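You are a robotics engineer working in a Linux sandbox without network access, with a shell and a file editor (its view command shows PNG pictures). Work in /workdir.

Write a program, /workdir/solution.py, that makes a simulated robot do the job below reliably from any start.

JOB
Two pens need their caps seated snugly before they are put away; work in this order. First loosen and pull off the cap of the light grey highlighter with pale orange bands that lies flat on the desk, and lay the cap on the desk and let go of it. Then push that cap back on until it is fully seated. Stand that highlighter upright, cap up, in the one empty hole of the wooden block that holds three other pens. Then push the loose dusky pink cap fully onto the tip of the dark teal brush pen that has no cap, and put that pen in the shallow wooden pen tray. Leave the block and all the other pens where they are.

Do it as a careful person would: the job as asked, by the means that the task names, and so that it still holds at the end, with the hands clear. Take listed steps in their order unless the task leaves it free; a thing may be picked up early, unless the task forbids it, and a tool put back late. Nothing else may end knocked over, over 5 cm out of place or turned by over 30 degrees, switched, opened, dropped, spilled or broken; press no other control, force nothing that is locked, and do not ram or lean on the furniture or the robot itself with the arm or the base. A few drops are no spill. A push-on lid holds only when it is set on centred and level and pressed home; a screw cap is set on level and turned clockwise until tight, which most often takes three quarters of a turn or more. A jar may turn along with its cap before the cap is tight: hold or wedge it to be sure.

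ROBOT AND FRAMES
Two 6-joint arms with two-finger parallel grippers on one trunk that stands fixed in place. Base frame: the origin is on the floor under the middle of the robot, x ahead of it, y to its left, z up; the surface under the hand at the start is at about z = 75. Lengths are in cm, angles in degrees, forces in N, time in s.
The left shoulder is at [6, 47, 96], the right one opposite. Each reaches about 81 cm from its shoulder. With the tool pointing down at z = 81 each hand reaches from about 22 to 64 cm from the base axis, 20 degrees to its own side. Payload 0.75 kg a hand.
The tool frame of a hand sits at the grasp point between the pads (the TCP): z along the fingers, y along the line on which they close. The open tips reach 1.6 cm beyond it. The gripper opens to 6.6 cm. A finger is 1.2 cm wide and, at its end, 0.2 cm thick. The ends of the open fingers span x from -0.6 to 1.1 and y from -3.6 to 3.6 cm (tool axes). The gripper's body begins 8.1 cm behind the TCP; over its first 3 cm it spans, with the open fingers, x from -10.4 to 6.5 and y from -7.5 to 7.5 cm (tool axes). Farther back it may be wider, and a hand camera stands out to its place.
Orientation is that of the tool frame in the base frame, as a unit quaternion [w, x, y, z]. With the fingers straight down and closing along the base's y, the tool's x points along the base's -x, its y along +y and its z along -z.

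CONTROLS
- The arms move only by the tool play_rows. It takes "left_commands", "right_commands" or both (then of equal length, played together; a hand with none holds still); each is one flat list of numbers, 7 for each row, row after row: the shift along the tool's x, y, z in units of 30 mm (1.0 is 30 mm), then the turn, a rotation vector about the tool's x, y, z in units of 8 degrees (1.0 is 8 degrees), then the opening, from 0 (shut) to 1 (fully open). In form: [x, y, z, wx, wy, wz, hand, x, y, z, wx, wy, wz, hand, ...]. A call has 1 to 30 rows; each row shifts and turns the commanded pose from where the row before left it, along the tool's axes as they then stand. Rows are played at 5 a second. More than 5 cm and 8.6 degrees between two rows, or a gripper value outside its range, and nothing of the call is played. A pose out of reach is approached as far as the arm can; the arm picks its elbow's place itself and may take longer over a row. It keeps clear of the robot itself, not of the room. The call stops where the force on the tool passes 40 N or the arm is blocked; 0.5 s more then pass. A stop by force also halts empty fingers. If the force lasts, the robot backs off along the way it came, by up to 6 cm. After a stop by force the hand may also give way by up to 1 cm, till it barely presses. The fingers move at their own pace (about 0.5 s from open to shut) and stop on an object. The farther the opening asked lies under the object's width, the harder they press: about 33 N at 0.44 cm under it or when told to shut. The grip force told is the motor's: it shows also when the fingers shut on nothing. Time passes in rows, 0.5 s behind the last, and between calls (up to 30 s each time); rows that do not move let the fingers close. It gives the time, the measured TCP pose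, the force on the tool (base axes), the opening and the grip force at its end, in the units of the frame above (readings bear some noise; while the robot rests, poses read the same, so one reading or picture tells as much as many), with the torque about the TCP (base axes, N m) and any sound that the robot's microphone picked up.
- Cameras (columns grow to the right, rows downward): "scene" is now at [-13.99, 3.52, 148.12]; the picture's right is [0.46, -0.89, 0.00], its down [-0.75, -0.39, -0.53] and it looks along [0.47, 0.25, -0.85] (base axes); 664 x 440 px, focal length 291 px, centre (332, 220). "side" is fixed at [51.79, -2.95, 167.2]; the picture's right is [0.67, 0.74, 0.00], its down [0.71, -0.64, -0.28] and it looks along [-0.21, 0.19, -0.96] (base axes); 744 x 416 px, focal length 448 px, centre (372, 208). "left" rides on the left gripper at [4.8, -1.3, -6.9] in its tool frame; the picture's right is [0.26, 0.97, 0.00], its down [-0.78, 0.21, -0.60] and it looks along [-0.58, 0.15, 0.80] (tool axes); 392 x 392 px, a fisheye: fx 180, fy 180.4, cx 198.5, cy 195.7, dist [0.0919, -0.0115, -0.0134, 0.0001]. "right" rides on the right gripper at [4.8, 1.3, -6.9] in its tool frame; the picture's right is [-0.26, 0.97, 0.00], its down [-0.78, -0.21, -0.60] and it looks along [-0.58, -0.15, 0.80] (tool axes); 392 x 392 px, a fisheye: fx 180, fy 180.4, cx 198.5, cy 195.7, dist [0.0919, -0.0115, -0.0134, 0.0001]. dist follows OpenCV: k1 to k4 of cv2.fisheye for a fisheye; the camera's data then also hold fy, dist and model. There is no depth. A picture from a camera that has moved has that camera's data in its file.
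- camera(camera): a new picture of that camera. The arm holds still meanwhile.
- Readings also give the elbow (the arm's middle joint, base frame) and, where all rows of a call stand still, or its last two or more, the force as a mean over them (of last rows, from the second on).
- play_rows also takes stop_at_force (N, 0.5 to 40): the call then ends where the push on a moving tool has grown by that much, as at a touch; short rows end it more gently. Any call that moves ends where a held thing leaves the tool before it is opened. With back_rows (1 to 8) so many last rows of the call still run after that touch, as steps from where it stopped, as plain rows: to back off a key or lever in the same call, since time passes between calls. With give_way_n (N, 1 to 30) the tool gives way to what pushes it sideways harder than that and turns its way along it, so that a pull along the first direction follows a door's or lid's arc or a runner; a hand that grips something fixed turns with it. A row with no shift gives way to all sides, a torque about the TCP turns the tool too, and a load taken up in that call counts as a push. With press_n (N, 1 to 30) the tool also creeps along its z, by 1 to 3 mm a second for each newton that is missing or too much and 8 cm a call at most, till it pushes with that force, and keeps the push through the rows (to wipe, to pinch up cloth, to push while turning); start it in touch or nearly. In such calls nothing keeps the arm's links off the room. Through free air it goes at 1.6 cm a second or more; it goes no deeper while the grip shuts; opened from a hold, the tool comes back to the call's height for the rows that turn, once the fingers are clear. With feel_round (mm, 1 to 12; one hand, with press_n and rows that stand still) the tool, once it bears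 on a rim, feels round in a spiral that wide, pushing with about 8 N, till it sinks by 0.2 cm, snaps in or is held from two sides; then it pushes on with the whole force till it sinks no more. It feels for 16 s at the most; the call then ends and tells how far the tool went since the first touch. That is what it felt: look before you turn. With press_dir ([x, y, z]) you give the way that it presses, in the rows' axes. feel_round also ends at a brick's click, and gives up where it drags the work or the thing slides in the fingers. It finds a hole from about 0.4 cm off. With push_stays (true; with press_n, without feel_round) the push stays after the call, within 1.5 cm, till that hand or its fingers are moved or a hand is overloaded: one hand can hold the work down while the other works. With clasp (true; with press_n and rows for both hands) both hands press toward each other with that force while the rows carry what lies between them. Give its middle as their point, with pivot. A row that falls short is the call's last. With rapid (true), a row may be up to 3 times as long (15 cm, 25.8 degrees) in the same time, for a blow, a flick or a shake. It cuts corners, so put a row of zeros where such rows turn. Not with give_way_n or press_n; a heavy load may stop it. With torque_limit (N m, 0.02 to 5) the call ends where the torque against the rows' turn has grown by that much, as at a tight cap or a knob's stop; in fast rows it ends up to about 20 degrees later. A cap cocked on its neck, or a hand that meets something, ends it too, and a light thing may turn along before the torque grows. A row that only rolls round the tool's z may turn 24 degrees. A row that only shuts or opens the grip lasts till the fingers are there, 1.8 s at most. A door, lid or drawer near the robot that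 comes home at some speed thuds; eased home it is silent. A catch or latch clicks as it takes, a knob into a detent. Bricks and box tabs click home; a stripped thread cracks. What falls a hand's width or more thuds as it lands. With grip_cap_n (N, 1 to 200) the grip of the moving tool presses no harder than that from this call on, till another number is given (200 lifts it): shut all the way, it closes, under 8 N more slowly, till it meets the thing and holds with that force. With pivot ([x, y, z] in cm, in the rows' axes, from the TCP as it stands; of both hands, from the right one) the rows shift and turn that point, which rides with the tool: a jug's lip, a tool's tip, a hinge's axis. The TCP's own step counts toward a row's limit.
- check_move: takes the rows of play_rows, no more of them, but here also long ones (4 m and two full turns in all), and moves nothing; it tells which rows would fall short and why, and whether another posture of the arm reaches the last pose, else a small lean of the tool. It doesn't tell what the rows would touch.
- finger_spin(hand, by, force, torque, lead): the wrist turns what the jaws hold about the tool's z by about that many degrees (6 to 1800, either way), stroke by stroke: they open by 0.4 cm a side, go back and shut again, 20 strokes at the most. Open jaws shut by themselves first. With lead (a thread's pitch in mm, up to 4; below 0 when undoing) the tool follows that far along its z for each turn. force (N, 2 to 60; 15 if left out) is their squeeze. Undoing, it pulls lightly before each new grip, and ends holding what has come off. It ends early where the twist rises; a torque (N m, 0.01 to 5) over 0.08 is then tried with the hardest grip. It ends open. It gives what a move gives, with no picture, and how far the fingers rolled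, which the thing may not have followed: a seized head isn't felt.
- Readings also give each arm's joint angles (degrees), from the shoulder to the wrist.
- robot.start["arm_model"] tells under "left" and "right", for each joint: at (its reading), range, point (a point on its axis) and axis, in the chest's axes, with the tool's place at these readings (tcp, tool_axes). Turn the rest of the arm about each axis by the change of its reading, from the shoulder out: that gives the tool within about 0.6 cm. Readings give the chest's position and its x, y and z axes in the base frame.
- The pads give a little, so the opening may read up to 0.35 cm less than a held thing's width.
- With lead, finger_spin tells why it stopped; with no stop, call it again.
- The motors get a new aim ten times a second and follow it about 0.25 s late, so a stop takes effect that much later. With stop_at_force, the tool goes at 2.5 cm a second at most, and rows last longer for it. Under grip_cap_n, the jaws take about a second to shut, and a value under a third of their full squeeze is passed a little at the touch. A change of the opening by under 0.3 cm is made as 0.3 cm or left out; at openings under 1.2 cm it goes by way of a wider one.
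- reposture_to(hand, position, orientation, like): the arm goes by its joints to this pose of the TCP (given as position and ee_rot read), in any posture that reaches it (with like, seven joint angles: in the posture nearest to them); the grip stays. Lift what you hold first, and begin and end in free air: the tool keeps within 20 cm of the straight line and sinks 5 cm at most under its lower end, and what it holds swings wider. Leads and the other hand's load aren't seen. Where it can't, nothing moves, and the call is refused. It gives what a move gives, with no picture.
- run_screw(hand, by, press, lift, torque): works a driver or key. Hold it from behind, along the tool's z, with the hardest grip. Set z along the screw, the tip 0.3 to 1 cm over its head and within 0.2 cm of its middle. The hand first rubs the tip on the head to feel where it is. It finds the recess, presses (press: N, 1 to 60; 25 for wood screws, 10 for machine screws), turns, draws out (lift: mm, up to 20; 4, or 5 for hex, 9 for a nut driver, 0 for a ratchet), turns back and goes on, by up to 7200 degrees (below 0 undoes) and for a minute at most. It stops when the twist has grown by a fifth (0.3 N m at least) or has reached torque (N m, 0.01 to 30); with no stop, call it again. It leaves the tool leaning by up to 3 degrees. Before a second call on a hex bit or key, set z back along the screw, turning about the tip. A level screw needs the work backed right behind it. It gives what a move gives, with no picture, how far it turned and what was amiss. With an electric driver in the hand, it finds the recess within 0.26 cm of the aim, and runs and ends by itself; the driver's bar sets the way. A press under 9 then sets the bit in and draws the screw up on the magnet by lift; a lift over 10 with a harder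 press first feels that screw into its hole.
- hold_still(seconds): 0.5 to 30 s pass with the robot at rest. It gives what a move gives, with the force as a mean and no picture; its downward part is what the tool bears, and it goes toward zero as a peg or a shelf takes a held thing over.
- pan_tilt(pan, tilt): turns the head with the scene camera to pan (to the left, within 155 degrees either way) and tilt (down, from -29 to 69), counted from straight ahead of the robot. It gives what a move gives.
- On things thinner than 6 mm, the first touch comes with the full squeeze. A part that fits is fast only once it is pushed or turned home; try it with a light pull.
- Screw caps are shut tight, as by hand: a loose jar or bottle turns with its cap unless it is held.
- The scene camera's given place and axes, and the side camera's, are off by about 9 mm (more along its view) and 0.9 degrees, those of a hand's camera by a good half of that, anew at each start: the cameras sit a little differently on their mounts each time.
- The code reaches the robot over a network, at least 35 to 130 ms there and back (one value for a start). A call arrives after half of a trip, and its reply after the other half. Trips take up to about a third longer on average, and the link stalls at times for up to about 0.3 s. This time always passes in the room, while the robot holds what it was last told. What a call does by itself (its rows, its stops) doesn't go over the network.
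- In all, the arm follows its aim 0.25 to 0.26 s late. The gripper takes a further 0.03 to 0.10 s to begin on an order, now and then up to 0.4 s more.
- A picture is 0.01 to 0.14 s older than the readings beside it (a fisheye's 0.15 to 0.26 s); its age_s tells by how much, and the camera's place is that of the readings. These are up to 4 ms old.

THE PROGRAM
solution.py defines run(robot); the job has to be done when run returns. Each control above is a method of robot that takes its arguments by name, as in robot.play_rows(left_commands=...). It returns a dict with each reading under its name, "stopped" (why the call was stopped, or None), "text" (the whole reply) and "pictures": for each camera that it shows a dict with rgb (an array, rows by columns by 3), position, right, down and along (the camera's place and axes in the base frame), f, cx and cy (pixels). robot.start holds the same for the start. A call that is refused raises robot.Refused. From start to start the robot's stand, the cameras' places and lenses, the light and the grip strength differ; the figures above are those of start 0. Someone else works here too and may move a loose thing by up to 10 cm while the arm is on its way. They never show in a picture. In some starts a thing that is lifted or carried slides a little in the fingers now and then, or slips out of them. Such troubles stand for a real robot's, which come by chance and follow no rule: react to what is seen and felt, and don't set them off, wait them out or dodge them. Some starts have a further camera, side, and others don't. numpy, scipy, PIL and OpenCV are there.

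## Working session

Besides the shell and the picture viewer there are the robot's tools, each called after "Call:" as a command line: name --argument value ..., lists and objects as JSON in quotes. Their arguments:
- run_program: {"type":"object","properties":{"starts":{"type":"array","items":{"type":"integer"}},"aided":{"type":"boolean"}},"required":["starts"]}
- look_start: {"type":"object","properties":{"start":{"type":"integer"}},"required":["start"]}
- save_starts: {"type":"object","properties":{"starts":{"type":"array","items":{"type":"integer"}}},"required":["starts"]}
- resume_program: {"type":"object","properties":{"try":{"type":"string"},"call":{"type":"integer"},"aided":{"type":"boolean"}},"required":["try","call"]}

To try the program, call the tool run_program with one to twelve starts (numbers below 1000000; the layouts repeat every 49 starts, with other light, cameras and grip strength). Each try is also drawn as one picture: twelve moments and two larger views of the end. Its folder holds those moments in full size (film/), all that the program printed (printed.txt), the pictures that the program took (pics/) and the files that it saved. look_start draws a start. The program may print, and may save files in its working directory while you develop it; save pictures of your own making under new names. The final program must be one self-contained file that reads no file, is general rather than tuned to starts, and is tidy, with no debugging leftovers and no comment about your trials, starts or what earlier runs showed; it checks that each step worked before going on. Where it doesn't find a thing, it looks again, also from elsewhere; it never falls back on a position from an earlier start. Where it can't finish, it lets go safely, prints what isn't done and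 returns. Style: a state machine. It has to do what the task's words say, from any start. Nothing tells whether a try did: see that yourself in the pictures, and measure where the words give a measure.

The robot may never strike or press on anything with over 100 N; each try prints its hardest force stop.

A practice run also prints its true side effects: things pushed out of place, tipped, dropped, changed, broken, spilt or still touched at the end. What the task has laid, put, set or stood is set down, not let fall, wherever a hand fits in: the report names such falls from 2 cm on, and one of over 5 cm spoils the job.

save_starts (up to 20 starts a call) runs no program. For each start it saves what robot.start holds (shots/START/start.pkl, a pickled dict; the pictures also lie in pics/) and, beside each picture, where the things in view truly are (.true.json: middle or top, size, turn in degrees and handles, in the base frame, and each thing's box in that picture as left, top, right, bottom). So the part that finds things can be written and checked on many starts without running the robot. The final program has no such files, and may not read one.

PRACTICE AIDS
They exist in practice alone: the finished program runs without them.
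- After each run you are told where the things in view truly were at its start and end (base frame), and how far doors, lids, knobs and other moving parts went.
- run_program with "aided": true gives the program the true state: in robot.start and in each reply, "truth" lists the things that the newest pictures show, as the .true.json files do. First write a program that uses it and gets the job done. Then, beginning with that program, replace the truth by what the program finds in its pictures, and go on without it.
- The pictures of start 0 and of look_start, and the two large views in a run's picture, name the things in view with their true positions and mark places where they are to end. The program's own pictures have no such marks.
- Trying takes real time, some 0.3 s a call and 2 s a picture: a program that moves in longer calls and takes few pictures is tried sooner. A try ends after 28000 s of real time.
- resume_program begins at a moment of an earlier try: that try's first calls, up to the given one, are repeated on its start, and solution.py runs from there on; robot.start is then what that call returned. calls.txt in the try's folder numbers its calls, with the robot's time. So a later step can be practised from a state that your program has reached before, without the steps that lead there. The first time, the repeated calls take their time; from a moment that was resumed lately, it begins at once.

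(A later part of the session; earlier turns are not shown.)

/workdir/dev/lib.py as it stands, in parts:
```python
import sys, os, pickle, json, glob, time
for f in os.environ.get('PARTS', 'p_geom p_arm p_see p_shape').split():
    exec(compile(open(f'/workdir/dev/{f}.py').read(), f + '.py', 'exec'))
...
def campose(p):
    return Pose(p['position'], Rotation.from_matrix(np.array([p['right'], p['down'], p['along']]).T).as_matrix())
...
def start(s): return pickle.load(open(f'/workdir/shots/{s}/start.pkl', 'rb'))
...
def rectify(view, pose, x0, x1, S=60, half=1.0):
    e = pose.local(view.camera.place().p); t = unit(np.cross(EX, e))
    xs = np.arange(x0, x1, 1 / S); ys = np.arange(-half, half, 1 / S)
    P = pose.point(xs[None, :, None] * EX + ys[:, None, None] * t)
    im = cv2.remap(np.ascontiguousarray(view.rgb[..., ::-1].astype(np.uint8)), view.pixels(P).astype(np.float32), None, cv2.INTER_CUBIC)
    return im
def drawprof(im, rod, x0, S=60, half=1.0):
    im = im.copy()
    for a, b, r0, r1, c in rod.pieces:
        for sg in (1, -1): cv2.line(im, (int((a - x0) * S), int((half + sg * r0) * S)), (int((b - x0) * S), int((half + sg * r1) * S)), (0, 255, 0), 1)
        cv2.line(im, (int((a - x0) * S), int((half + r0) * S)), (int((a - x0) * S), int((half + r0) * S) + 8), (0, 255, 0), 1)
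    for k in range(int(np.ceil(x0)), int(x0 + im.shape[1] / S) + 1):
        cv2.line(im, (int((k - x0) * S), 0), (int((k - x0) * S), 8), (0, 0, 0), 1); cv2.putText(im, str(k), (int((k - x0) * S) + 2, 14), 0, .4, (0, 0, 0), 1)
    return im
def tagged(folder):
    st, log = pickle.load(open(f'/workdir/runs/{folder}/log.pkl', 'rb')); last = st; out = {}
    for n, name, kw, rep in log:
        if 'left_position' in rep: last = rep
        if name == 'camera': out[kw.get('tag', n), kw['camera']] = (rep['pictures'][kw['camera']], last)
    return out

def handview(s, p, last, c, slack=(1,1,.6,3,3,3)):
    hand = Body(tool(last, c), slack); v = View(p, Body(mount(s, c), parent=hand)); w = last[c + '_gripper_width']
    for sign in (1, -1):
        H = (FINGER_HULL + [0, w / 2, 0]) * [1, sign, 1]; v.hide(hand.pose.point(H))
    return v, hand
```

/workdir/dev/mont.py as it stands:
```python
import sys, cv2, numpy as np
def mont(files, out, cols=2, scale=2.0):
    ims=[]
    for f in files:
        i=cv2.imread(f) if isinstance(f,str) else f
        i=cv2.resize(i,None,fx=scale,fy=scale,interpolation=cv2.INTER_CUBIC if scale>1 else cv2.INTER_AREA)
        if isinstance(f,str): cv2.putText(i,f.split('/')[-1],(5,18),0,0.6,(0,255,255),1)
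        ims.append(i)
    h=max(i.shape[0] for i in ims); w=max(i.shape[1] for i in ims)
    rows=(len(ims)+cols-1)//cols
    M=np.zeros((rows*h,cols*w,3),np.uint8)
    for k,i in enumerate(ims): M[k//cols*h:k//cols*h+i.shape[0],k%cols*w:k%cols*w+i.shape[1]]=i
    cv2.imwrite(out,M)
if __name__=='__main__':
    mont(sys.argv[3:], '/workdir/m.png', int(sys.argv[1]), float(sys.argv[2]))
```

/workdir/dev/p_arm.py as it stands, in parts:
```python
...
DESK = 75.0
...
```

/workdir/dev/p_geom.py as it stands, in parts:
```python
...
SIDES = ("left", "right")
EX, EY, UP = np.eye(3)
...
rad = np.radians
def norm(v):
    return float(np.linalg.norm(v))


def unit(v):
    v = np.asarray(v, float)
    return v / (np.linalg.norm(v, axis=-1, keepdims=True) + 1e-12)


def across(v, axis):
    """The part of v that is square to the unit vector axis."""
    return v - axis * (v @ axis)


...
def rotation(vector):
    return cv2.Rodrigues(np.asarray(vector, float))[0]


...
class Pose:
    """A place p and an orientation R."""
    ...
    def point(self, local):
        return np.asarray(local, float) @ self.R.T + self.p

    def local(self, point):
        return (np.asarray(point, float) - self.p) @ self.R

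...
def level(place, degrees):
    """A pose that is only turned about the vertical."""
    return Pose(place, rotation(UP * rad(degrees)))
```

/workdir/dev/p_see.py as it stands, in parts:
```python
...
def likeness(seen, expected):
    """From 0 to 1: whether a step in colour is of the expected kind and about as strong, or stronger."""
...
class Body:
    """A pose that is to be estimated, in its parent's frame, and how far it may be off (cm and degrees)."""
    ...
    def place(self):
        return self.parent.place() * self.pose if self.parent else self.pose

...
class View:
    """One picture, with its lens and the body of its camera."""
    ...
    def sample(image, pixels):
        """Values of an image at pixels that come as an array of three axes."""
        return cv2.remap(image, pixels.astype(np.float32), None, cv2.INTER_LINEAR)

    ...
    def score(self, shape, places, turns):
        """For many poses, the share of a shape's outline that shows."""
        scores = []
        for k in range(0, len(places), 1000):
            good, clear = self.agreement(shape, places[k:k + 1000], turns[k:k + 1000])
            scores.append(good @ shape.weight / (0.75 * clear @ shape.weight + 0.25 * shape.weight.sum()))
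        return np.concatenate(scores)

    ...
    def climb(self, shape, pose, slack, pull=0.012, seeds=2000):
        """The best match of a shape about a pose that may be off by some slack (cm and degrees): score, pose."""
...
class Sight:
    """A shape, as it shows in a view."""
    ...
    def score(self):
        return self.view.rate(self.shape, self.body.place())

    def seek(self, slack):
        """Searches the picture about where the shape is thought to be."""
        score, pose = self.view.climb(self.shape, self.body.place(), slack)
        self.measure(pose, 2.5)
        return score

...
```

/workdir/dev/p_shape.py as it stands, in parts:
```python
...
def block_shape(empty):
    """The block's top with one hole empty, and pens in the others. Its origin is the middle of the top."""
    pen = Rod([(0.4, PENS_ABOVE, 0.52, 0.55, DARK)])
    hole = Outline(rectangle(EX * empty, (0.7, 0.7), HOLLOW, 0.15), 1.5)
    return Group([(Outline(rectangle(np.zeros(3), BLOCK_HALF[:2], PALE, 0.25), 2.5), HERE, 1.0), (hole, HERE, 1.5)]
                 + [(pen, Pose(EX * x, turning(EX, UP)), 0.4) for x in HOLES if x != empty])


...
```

View /workdir/m.png

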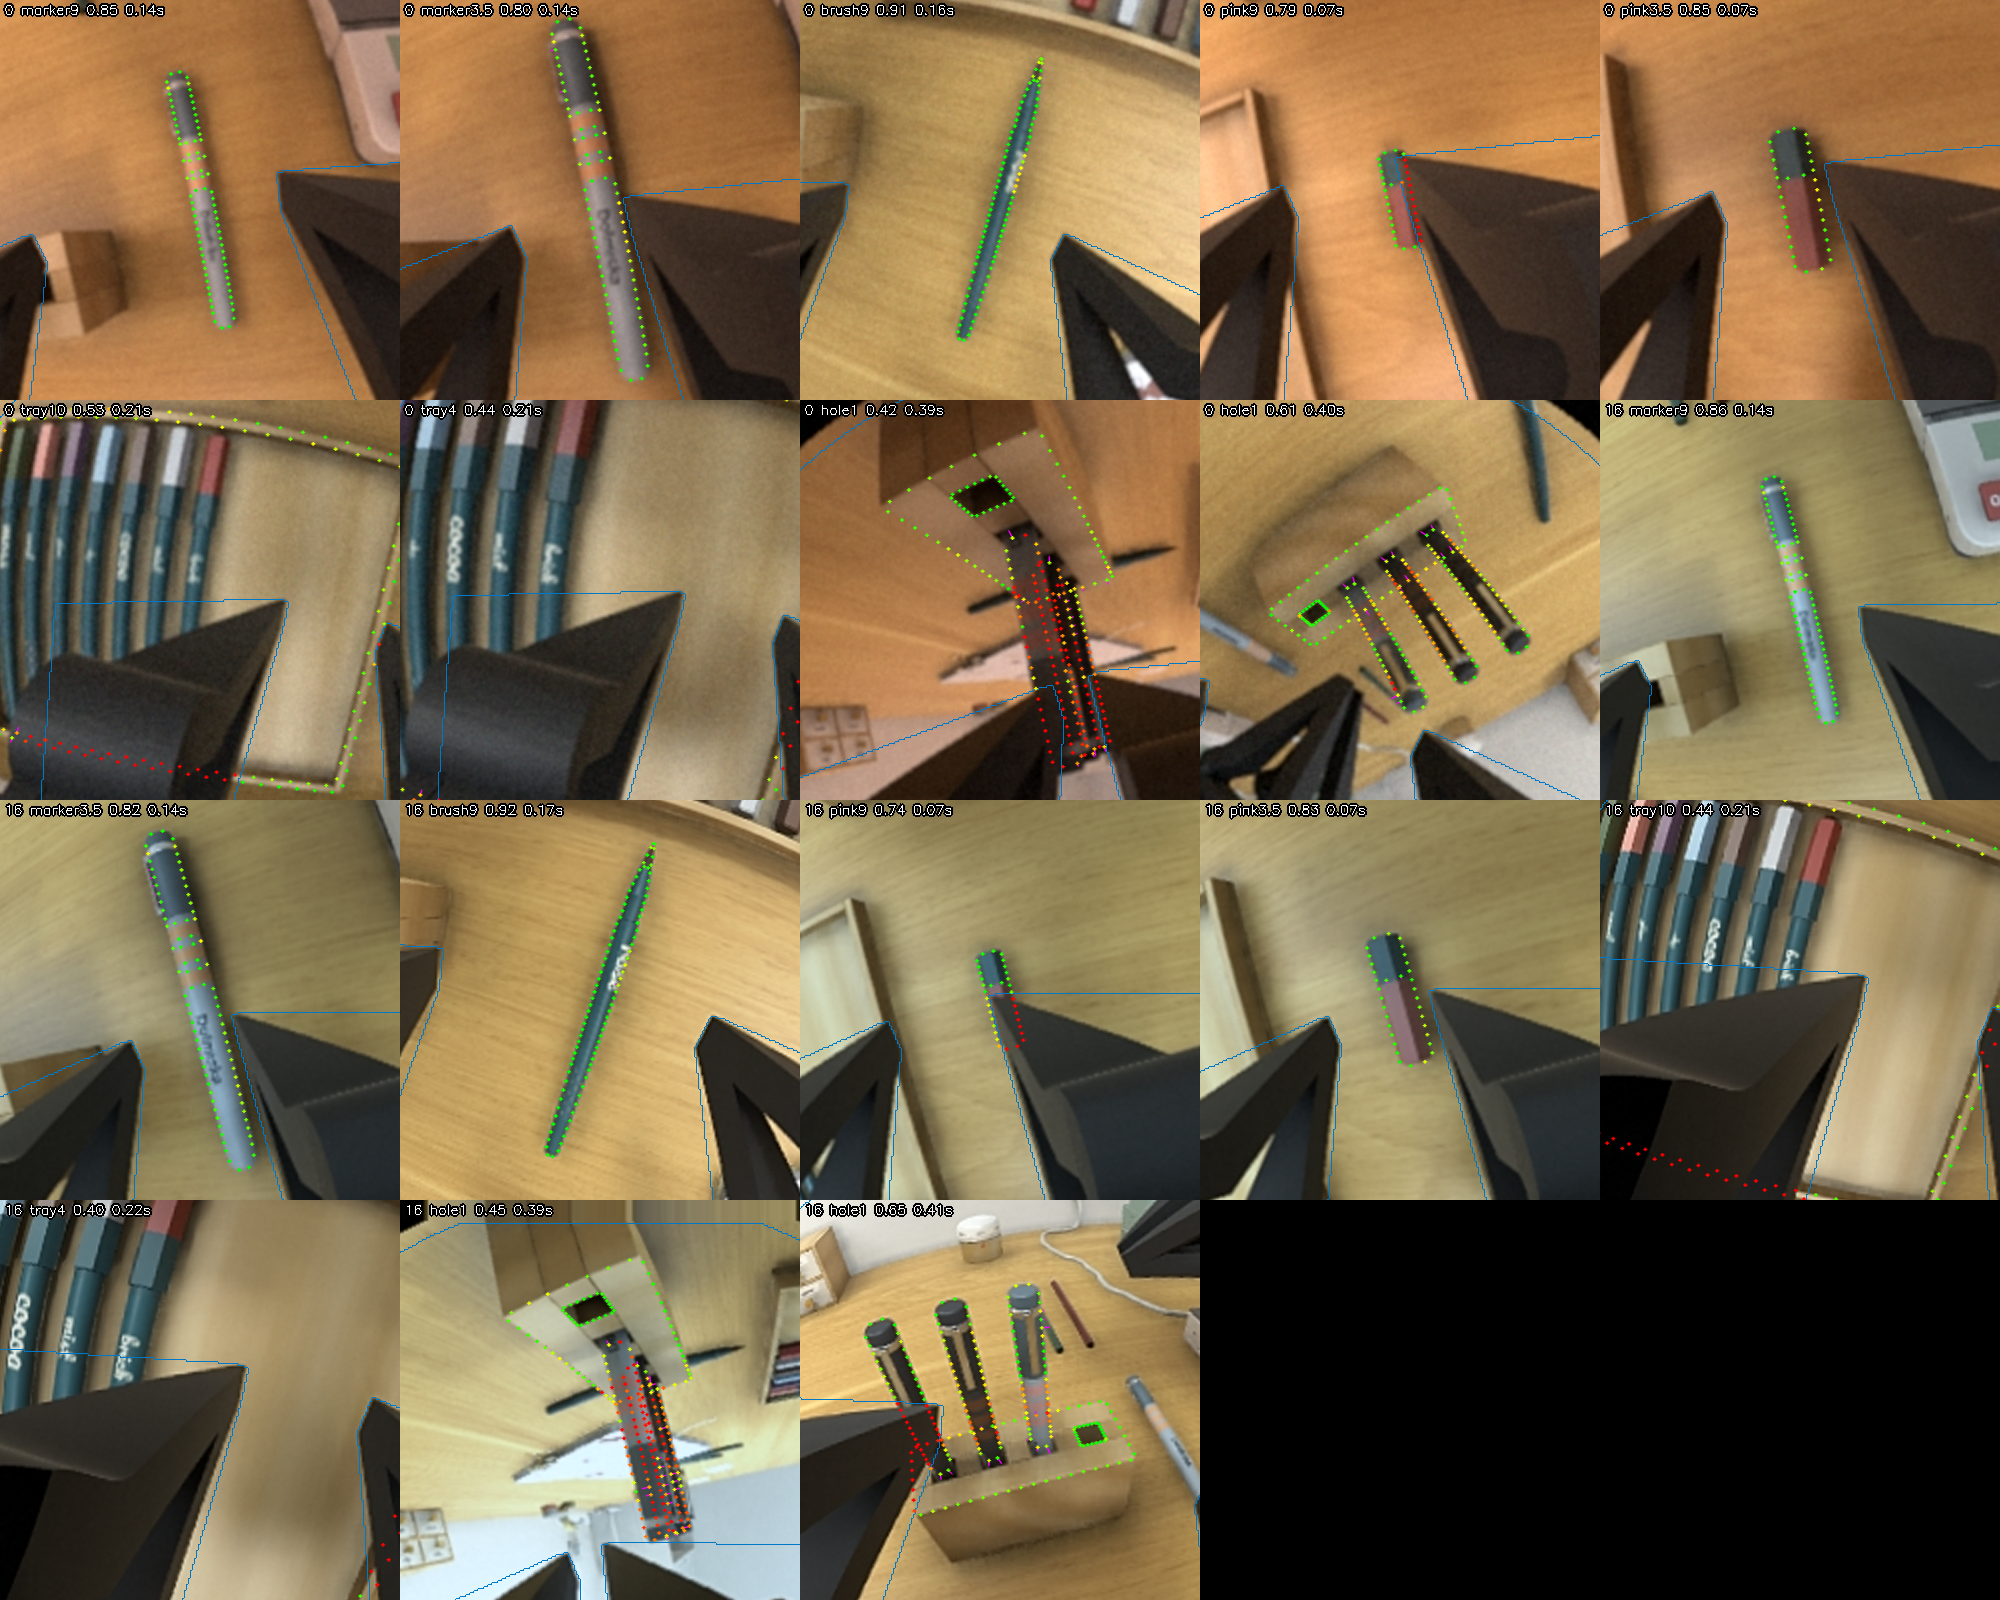

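```bash
cd /workdir/dev; cat > p_find.py <<'E'


# ---------------------------------------------------------------- searching the desk

CELL = 1 / 3
DESK_CELLS = np.moveaxis(np.mgrid[18:70:CELL, -45:60:CELL], 0, -1)


def top_view(view, above):
    """The desk from straight above, at some height over it: places, colours as steps from the wood's, in sight."""
    places = np.dstack([DESK_CELLS, np.full(DESK_CELLS.shape[:2], DESK + above)])
    pixels = view.pixels(places)
    features, clear = view.sample(view.features, pixels), view.sample(view.clear, pixels) > 0.9
    wooden = clear & (features[..., 1] < -0.25) & (features[..., 0] > 0.1)
    share = ndimage.gaussian_filter(wooden * 1.0, 4 / CELL)[..., None] + 1e-3
    wood = ndimage.gaussian_filter(features * wooden[..., None], (4 / CELL, 4 / CELL, 0)) / share
    return places, features - wood, clear & (share[..., 0] > 0.05)


def search(view, shape, anchor, places, count=10):
    """The best level poses of a shape that put its anchor point near one of the places: (score, pose)."""
    turns = np.array([rotation(UP * angle) for angle in rad(np.arange(0, 360, 6.0))])
    origins = (places[:, None] - turns @ anchor).reshape(-1, 3)
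    if not len(origins):
        return []
    turns = np.tile(turns, (len(places), 1, 1))
    scores, middles, found = view.score(shape, origins, turns), origins + turns @ shape.centre, []
    for _ in range(count):
        k = scores.argmax()
        found.append(view.climb(shape, Pose(origins[k], turns[k]), (0.8, 0.4, 0, 0, 0, 4), pull=0.003, seeds=200))
        scores[(np.linalg.norm(middles - middles[k], axis=1) < 1.5) & (turns[:, :, 0] @ turns[k, :, 0] > 0.9)] = -1
    return sorted(found, key=lambda match: -match[0])


def spots(view, colour, above):
    """Places at some height over the desk that show a narrow thing of a colour."""
    places, steps, clear = top_view(view, above)
    strength = steps @ unit(colour)
    ridge = ndimage.gaussian_filter(strength, 0.7) - ndimage.gaussian_filter(strength, 2.5)
    return places[clear & (likeness(steps, np.array(colour)) > 0.3) & (ridge > 0.1 * norm(colour))]
E
sed -i "s/'p_geom p_arm p_see p_shape'/'p_geom p_arm p_see p_shape p_find'/" lib.py
cat > t3.py <<'E'
from lib import *
MW=Rod(MARKER_BARREL+MARKER_CAP); BB=Rod(BRUSH_BARREL+BRUSH_TIP); PC=Rod(BRUSH_CAP); BL=block_shape(-3.9); BL2=block_shape(-1.3)
SH={0:0,1:-10,3:0,11:-5,16:-10,18:0}
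ims=[]
def fmt(r,sh,n=5): return ' | '.join(f'{s:.2f} ({p.point(sh.centre)[0]:.1f},{p.point(sh.centre)[1]-SH[st]:.1f},{np.degrees(np.arctan2(p.R[1,0],p.R[0,0])):.0f})' for s,p in r[:n])
for st in SH:
    T=tagged(f'010_start{st}'); p=T['scene','scene'][0]; v=View(p,Body(campose(p))); print(st)
    for n,sh,col in (('marker',MW,GREY),('brush',BB,TEAL),('pink',PC,PINK)):
        t=time.time(); P=spots(v,col,sh.radius); r=search(v,sh,sh.centre,P); print('  ',n,len(P),f'{time.time()-t:.1f}s',fmt(r,sh))
    t=time.time(); P=spots(v,DARK,9.8); 
    for sh in (BL,BL2): r=search(v,sh,np.array([3.9,0,4]),P,4); print('   block',len(P),f'{time.time()-t:.1f}s',fmt(r,sh,3))
    t=time.time(); places,steps,clear=top_view(v,TRAY_RIM); teal=ndimage.gaussian_filter(likeness(steps,np.array(TEAL))*clear,4/CELL)
    c=places.reshape(-1,3)[teal.argmax()]; P=places[::2,::2].reshape(-1,3); P=P[np.linalg.norm(P-c,axis=1)<8]
    r=search(v,TRAY_SHAPE,np.zeros(3),P); print('   tray',c,len(P),f'{time.time()-t:.1f}s',fmt(r,TRAY_SHAPE))
    ims.append(np.hstack([np.clip(steps*200+128,0,255).astype(np.uint8)*clear[...,None],np.dstack([(np.linalg.norm(steps,axis=2)>.25)*255]*3).astype(np.uint8)])[::-1])
mont(ims,'/workdir/m.png',2,1.5)
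E
python t3.py
```

```text
0
   marker 2500 2.4s 0.70 (56.0,-2.0,1) | 0.70 (55.9,-2.0,1) | 0.70 (56.1,-2.0,1) | 0.70 (56.2,-2.0,1) | 0.61 (56.1,-2.0,-177)
   brush 1341 1.6s 0.56 (32.8,25.9,1) | 0.56 (32.1,34.4,-179) | 0.56 (32.1,25.9,-179) | 0.55 (33.3,34.4,0) | 0.55 (32.0,38.6,-179)
   pink 305 0.2s 0.76 (36.4,8.0,-179) | 0.72 (36.4,8.0,-171) | 0.65 (36.4,7.9,170) | 0.49 (35.0,7.9,2) | 0.45 (35.1,7.6,20)
   block 1834 4.7s 0.52 (52.5,9.2,99) | 0.38 (54.8,8.8,63) | 0.35 (51.5,1.7,-115)
   block 1834 9.4s 0.45 (53.1,6.5,88) | 0.40 (53.2,11.8,-92) | 0.38 (52.5,6.4,117)
   tray [35.33 32.33 76.6 ] 438 0.9s 0.45 (33.5,27.8,-179) | 0.45 (33.5,27.8,1) | 0.45 (33.5,27.8,1) | 0.45 (33.5,27.8,-179) | 0.30 (31.5,25.8,91)
1
   marker 2692 2.6s 0.70 (56.6,-2.6,0) | 0.70 (56.6,-2.7,0) | 0.70 (56.5,-2.6,0) | 0.60 (56.6,-2.6,-179) | 0.60 (56.5,-2.6,-179)
   brush 1730 2.0s 0.74 (55.8,23.1,-179) | 0.72 (55.7,23.1,1) | 0.72 (55.7,23.1,1) | 0.66 (33.1,32.3,-179) | 0.66 (34.4,32.3,0)
   pink 324 0.2s 0.80 (37.2,7.1,-179) | 0.72 (37.1,7.0,-170) | 0.54 (41.3,32.4,2) | 0.48 (35.7,7.0,-2) | 0.44 (35.5,7.3,-15)
   block 2367 5.8s 0.67 (53.2,8.4,90) | 0.51 (52.1,8.1,107) | 0.50 (54.5,8.1,70)
   block 2367 11.7s 0.58 (53.2,8.3,-91) | 0.49 (53.2,5.7,85) | 0.47 (53.0,3.1,-96)
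   tray [18.    4.33 76.6 ] 230 0.6s 0.11 (21.2,20.1,-53) | 0.10 (25.0,12.6,51) | 0.10 (23.8,10.9,-60) | 0.10 (21.4,20.3,126) | 0.10 (23.9,10.9,120)
3
   marker 2527 2.6s 0.68 (54.0,-3.0,-1) | 0.68 (53.9,-3.0,-1) | 0.68 (54.0,-3.0,-1) | 0.68 (54.1,-3.0,-1) | 0.59 (54.0,-2.9,-179)
   brush 1322 1.7s 0.56 (31.3,30.4,-180) | 0.56 (31.3,30.4,-180) | 0.55 (31.8,26.3,-180) | 0.53 (32.0,30.4,-0) | 0.52 (30.9,30.4,-0)
   pink 265 0.2s 0.73 (35.0,6.9,-179) | 0.68 (35.0,6.8,174) | 0.66 (35.0,7.0,-171) | 0.49 (33.6,6.9,-1) | 0.45 (33.7,6.6,18)
   block 1874 5.7s 0.51 (50.3,7.9,100) | 0.34 (52.4,6.8,-175) | 0.33 (50.2,9.1,-131)
   block 1874 11.2s 0.45 (51.0,10.4,-96) | 0.44 (51.1,5.3,84) | 0.38 (51.5,10.5,-70)
   tray [32.33 30.33 76.6 ] 452 0.9s 0.44 (32.6,25.8,-180) | 0.44 (32.6,25.8,0) | 0.42 (30.7,25.8,-180) | 0.42 (30.7,25.7,0) | 0.33 (32.9,23.9,-90)
11
   marker 2609 2.5s 0.72 (56.1,-5.2,-1) | 0.72 (56.1,-5.2,-1) | 0.72 (56.2,-5.2,-1) | 0.72 (56.4,-5.2,-1) | 0.62 (56.4,-5.3,-179)
   brush 1293 1.6s 0.59 (32.4,29.4,180) | 0.59 (32.5,29.4,180) | 0.59 (32.4,29.4,180) | 0.58 (32.5,35.8,179) | 0.56 (33.8,29.4,-1)
   pink 287 0.2s 0.74 (36.6,5.3,179) | 0.66 (36.5,5.2,169) | 0.66 (36.6,5.3,-169) | 0.47 (35.2,5.3,-4) | 0.46 (41.3,31.6,5)
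   block 1846 4.6s 0.49 (53.5,6.2,87) | 0.47 (52.7,6.2,98) | 0.36 (50.2,19.4,-179)
   block 1846 9.1s 0.39 (53.5,8.8,-92) | 0.34 (52.5,6.9,-146) | 0.33 (54.6,6.9,-31)
   tray [34.   24.33 76.6 ] 437 0.8s 0.50 (33.9,25.0,-0) | 0.50 (33.9,25.0,180) | 0.43 (32.0,25.0,180) | 0.43 (32.0,25.0,-0) | 0.36 (33.9,23.0,-180)
16
   marker 3034 2.6s 0.71 (53.7,-2.8,0) | 0.71 (53.9,-2.8,0) | 0.71 (53.6,-2.8,0) | 0.71 (53.9,-2.9,0) | 0.60 (53.6,-2.7,-179)
   brush 1992 2.1s 0.77 (52.9,23.2,-179) | 0.72 (52.8,23.2,1) | 0.72 (52.9,23.2,1) | 0.71 (30.5,30.6,-180) | 0.68 (31.7,30.5,-1)
   pink 334 0.2s 0.77 (34.8,7.1,-178) | 0.69 (34.6,7.0,-170) | 0.56 (39.2,32.7,3) | 0.45 (33.2,7.0,-1) | 0.44 (38.6,24.7,7)
   block 2042 4.9s 0.65 (50.8,8.3,90) | 0.59 (50.3,8.3,97) | 0.52 (51.9,8.2,74)
   block 2042 9.7s 0.56 (50.8,8.3,-90) | 0.47 (50.8,5.7,88) | 0.44 (50.5,3.1,-102)
   tray [31.67 20.67 76.6 ] 448 0.8s 0.45 (31.6,26.0,0) | 0.45 (31.6,26.0,-180) | 0.45 (31.6,26.1,-180) | 0.42 (30.2,26.0,1) | 0.33 (29.5,28.2,91)
18
   marker 2978 2.9s 0.71 (53.7,-3.4,-1) | 0.71 (53.8,-3.5,-1) | 0.70 (53.7,-3.4,-1) | 0.62 (53.8,-3.5,-179) | 0.62 (53.9,-3.5,-179)
   brush 1639 1.8s 0.67 (53.4,22.5,-180) | 0.66 (52.8,22.5,-0) | 0.63 (30.7,30.1,180) | 0.61 (30.8,26.0,179) | 0.61 (30.7,24.0,-180)
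   pink 299 0.2s 0.75 (34.6,6.6,180) | 0.68 (34.5,6.5,172) | 0.66 (34.5,6.6,-170) | 0.47 (33.1,6.6,-1) | 0.45 (57.0,6.7,2)
   block 2017 4.9s 0.57 (50.8,7.5,87) | 0.50 (49.9,7.5,100) | 0.34 (51.9,6.5,-175)
   block 2017 9.6s 0.44 (50.5,10.1,-94) | 0.43 (50.6,4.9,85) | 0.37 (50.6,7.5,87)
   tray [31.67 30.   76.6 ] 448 0.8s 0.44 (31.7,25.5,180) | 0.44 (31.7,25.5,-0) | 0.43 (30.2,25.4,-0) | 0.43 (30.2,25.4,180) | 0.32 (32.3,27.6,-90)
```

View /workdir/m.png

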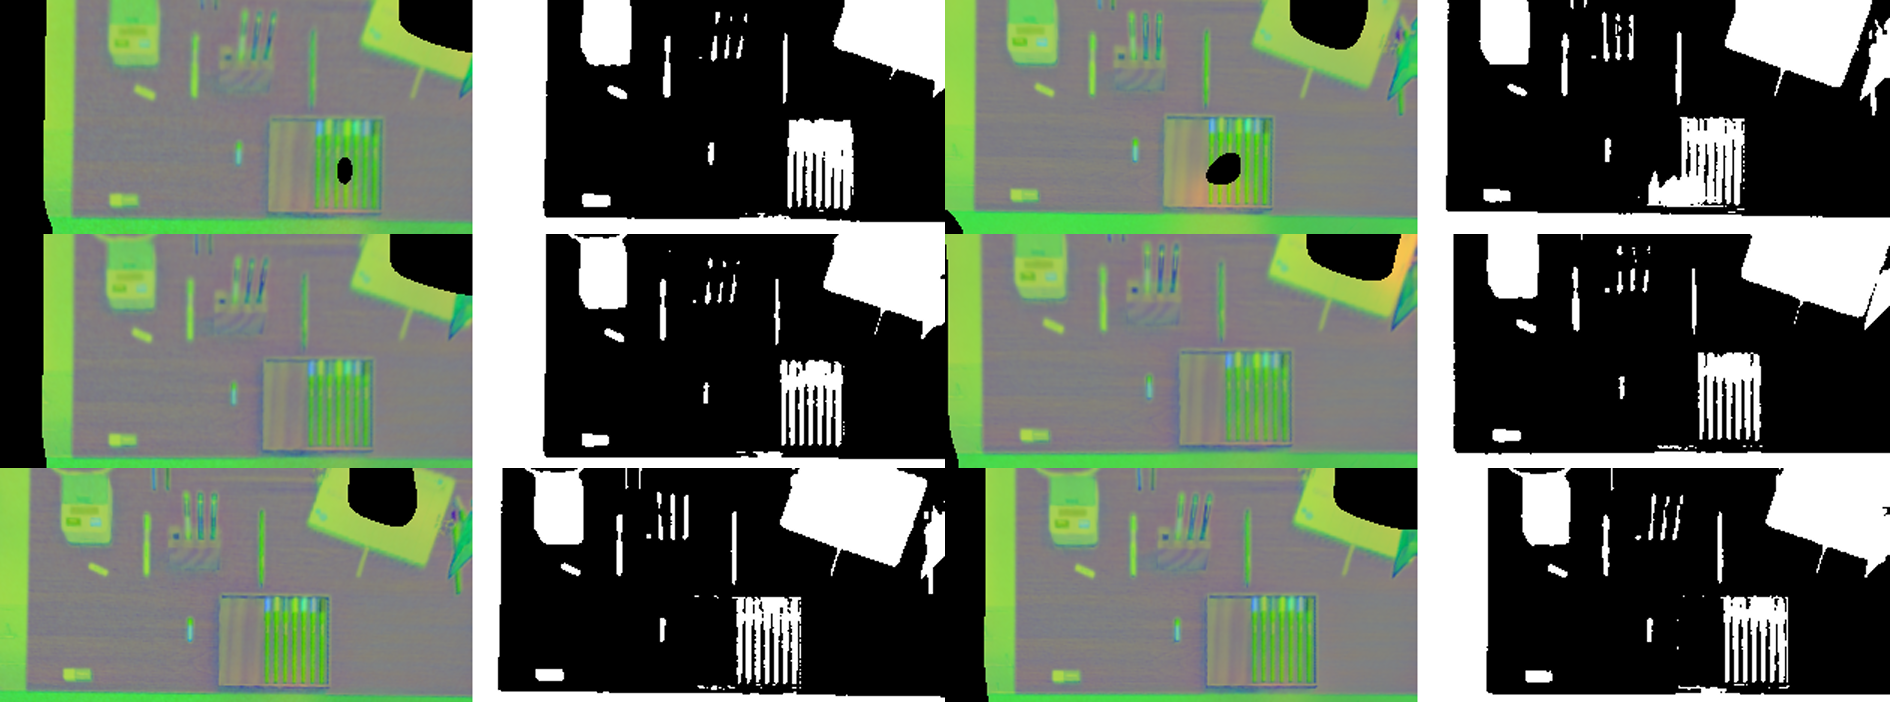

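```bash
cd /workdir/dev; cat > t4.py <<'E'
from lib import *
MW=Rod(MARKER_BARREL+MARKER_CAP); BB=Rod(BRUSH_BARREL+BRUSH_TIP)
SH={0:0,1:-10,3:0,11:-5,16:-10,18:0}
ims=[]
for s in SH:
    T=tagged(f'010_start{s}'); p,last=T['marker3.5','right']; v,hand=handview(s,p,last,'right')
    b=Body(level([58,-3+SH[s],75.55],0),[.3,.3,0,0,0,1]); S=Sight(v,MW,b); S.seek([1.5,1.5,1,0,3,4]); fit([S])
    ims.append(drawprof(rectify(v,b.place(),-3.5,4.2,80),MW,-3.5,80))
    xs=np.arange(0,3.9,.15); f=v.sample(v.features,v.pixels(b.place().point(xs[:,None]*EX+.55*unit(across(b.place().local(v.camera.place().p),EX))))[None])[0]
    print(s,(f[:,2]-np.median(f[:,2])).round(2)); print('  ',(f[:,1]-np.median(f[:,1])).round(2))
A=np.vstack([np.hstack(ims[i:i+3]) for i in (0,3)])
p,last=tagged('010_start0')['other15','left']
o=[cv2.resize(tagged(f'010_start{s}')['other15','left'][0]['rgb'][:130,20:220,::-1],None,fx=3,fy=3,interpolation=cv2.INTER_CUBIC) for s in (0,1,3)]
o=np.hstack(o); o=np.pad(o,((0,0),(0,A.shape[1]-o.shape[1]),(0,0)))
cv2.imwrite('/workdir/m.png',np.vstack([A,o]))
import glob
names={}
for f in glob.glob('/workdir/shots/*/pics/*.true.json'):
    j=json.load(open(f)); 
    for t in (j if isinstance(j,list) else j['things']): names.setdefault(t['name'],(t.get('centre',t.get('top')),t.get('size'),f.split('/')[3]))
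print({k:v for k,v in names.items() if ('pen' in k or 'cap' in k)})
print(sorted((round(start(s)[sd+'_position'][2]),s) for s in range(30) for sd in SIDES)[:5])
E
python t4.py
```

```text
0 [ 0.07 -0.02 -0.02 -0.01 -0.01 -0.   -0.    0.   -0.01 -0.01 -0.    0.   -0.   -0.    0.    0.   -0.   -0.    0.09  0.2   0.17  0.08  0.02  0.    0.03  0.08]
   [-0.01 -0.    0.    0.01  0.02  0.01  0.   -0.01 -0.01  0.01  0.01  0.01  0.01  0.    0.01  0.01  0.01 -0.   -0.02 -0.04 -0.04 -0.04 -0.01 -0.05 -0.23 -0.4 ]
1 [ 0.07 -0.02 -0.02 -0.02 -0.02 -0.01 -0.01 -0.01  0.    0.01  0.01  0.    0.   -0.   -0.   -0.   -0.01 -0.01  0.04  0.19  0.2   0.07  0.   -0.    0.05  0.11]
   [-0.    0.   -0.   -0.    0.01  0.01  0.01  0.01  0.01  0.    0.01  0.   -0.01  0.    0.    0.   -0.01 -0.   -0.   -0.05 -0.05 -0.02  0.01 -0.02 -0.21 -0.39]
3 [ 0.1  -0.   -0.   -0.   -0.   -0.01 -0.01 -0.01 -0.01 -0.01 -0.01 -0.01 -0.    0.    0.    0.01  0.   -0.    0.01  0.14  0.16  0.04  0.01  0.    0.05  0.09]
   [-0.01  0.    0.    0.01  0.    0.    0.   -0.    0.    0.    0.    0.    0.   -0.   -0.   -0.    0.    0.   -0.02 -0.06 -0.06 -0.03 -0.   -0.04 -0.23 -0.42]
11 [ 0.09  0.    0.    0.   -0.   -0.   -0.   -0.   -0.   -0.   -0.   -0.01 -0.   -0.   -0.01 -0.   -0.    0.    0.08  0.19  0.18  0.1   0.03  0.03  0.07  0.11]
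   [-0.01 -0.    0.    0.01 -0.   -0.01  0.    0.01  0.    0.    0.01 -0.    0.    0.    0.    0.    0.    0.   -0.02 -0.05 -0.07 -0.05 -0.02 -0.07 -0.23 -0.4 ]
16 [ 0.1  -0.   -0.   -0.   -0.01 -0.01 -0.01 -0.01 -0.01  0.   -0.    0.    0.    0.   -0.   -0.   -0.   -0.01  0.06  0.22  0.22  0.07  0.01  0.01  0.07  0.12]
   [-0.01  0.   -0.    0.    0.   -0.    0.    0.    0.    0.    0.    0.   -0.    0.    0.    0.   -0.    0.   -0.01 -0.05 -0.05 -0.02 -0.01 -0.05 -0.23 -0.4 ]
18 [ 0.07 -0.01 -0.01 -0.01 -0.01 -0.   -0.   -0.    0.   -0.    0.    0.   -0.    0.   -0.   -0.   -0.   -0.01  0.04  0.16  0.17  0.07  0.01  0.01  0.04  0.09]
   [-0.   -0.   -0.    0.    0.    0.   -0.   -0.    0.    0.01  0.01  0.    0.01  0.01  0.01  0.01  0.    0.   -0.02 -0.05 -0.05 -0.03 -0.   -0.03 -0.19 -0.37]
{'rose brush pen': ([54.1, 23.0, 75.5], [1.0, 1.0, 17.9], '3'), 'pen tray': ([33.0, 26.0, 75.5], [24.0, 19.8], '3'), 'cocoa pen cap': ([40.1, 28.4, 76.1], [1.4, 1.2, 4.8], '3'), 'sky pen cap': ([40.0, 30.4, 76.1], [1.4, 1.2, 4.8], '3'), 'mist pen cap': ([40.2, 26.3, 76.1], [1.4, 1.2, 4.8], '3'), 'plum pen cap': ([40.2, 32.5, 76.1], [1.4, 1.2, 4.8], '3'), 'cocoa brush pen': ([32.6, 28.4, 76.0], [1.0, 1.0, 17.9], '3'), 'sky brush pen': ([32.5, 30.4, 76.0], [1.0, 1.0, 17.9], '3'), 'brick pen cap': ([40.0, 24.3, 76.1], [1.4, 1.2, 4.8], '3'), 'mist brush pen': ([32.7, 26.3, 76.0], [1.0, 1.0, 17.9], '3'), 'plum brush pen': ([32.7, 32.5, 76.0], [1.0, 1.0, 17.9], '3'), 'coral pen cap': ([40.1, 34.5, 76.1], [1.4, 1.2, 4.8], '3'), 'brick brush pen': ([32.5, 24.3, 76.0], [1.0, 1.0, 17.9], '3'), 'black fineliner cap': ([51.9, 6.9, 87.2], [1.4, 1.1, 3.6], '23'), 'sepia fineliner cap': ([51.9, 4.3, 87.2], [1.4, 1.1, 3.6], '23'), 'blush highlighter cap': ([51.9, 1.7, 87.2], [1.4, 1.1, 3.6], '23'),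 'coral brush pen': ([32.6, 29.5, 76.0], [1.0, 1.0, 17.9], '17'), 'moss pen cap': ([40.0, 36.6, 76.1], [1.4, 1.2, 4.8], '21'), 'moss brush pen': ([32.5, 36.6, 76.0], [1.0, 1.0, 17.9], '21'), 'rose pen cap': ([35.6, 7.0, 75.6], [1.4, 1.2, 4.8], '6')}
[(97, 3), (97, 13), (97, 16), (97, 21), (98, 8)]
```

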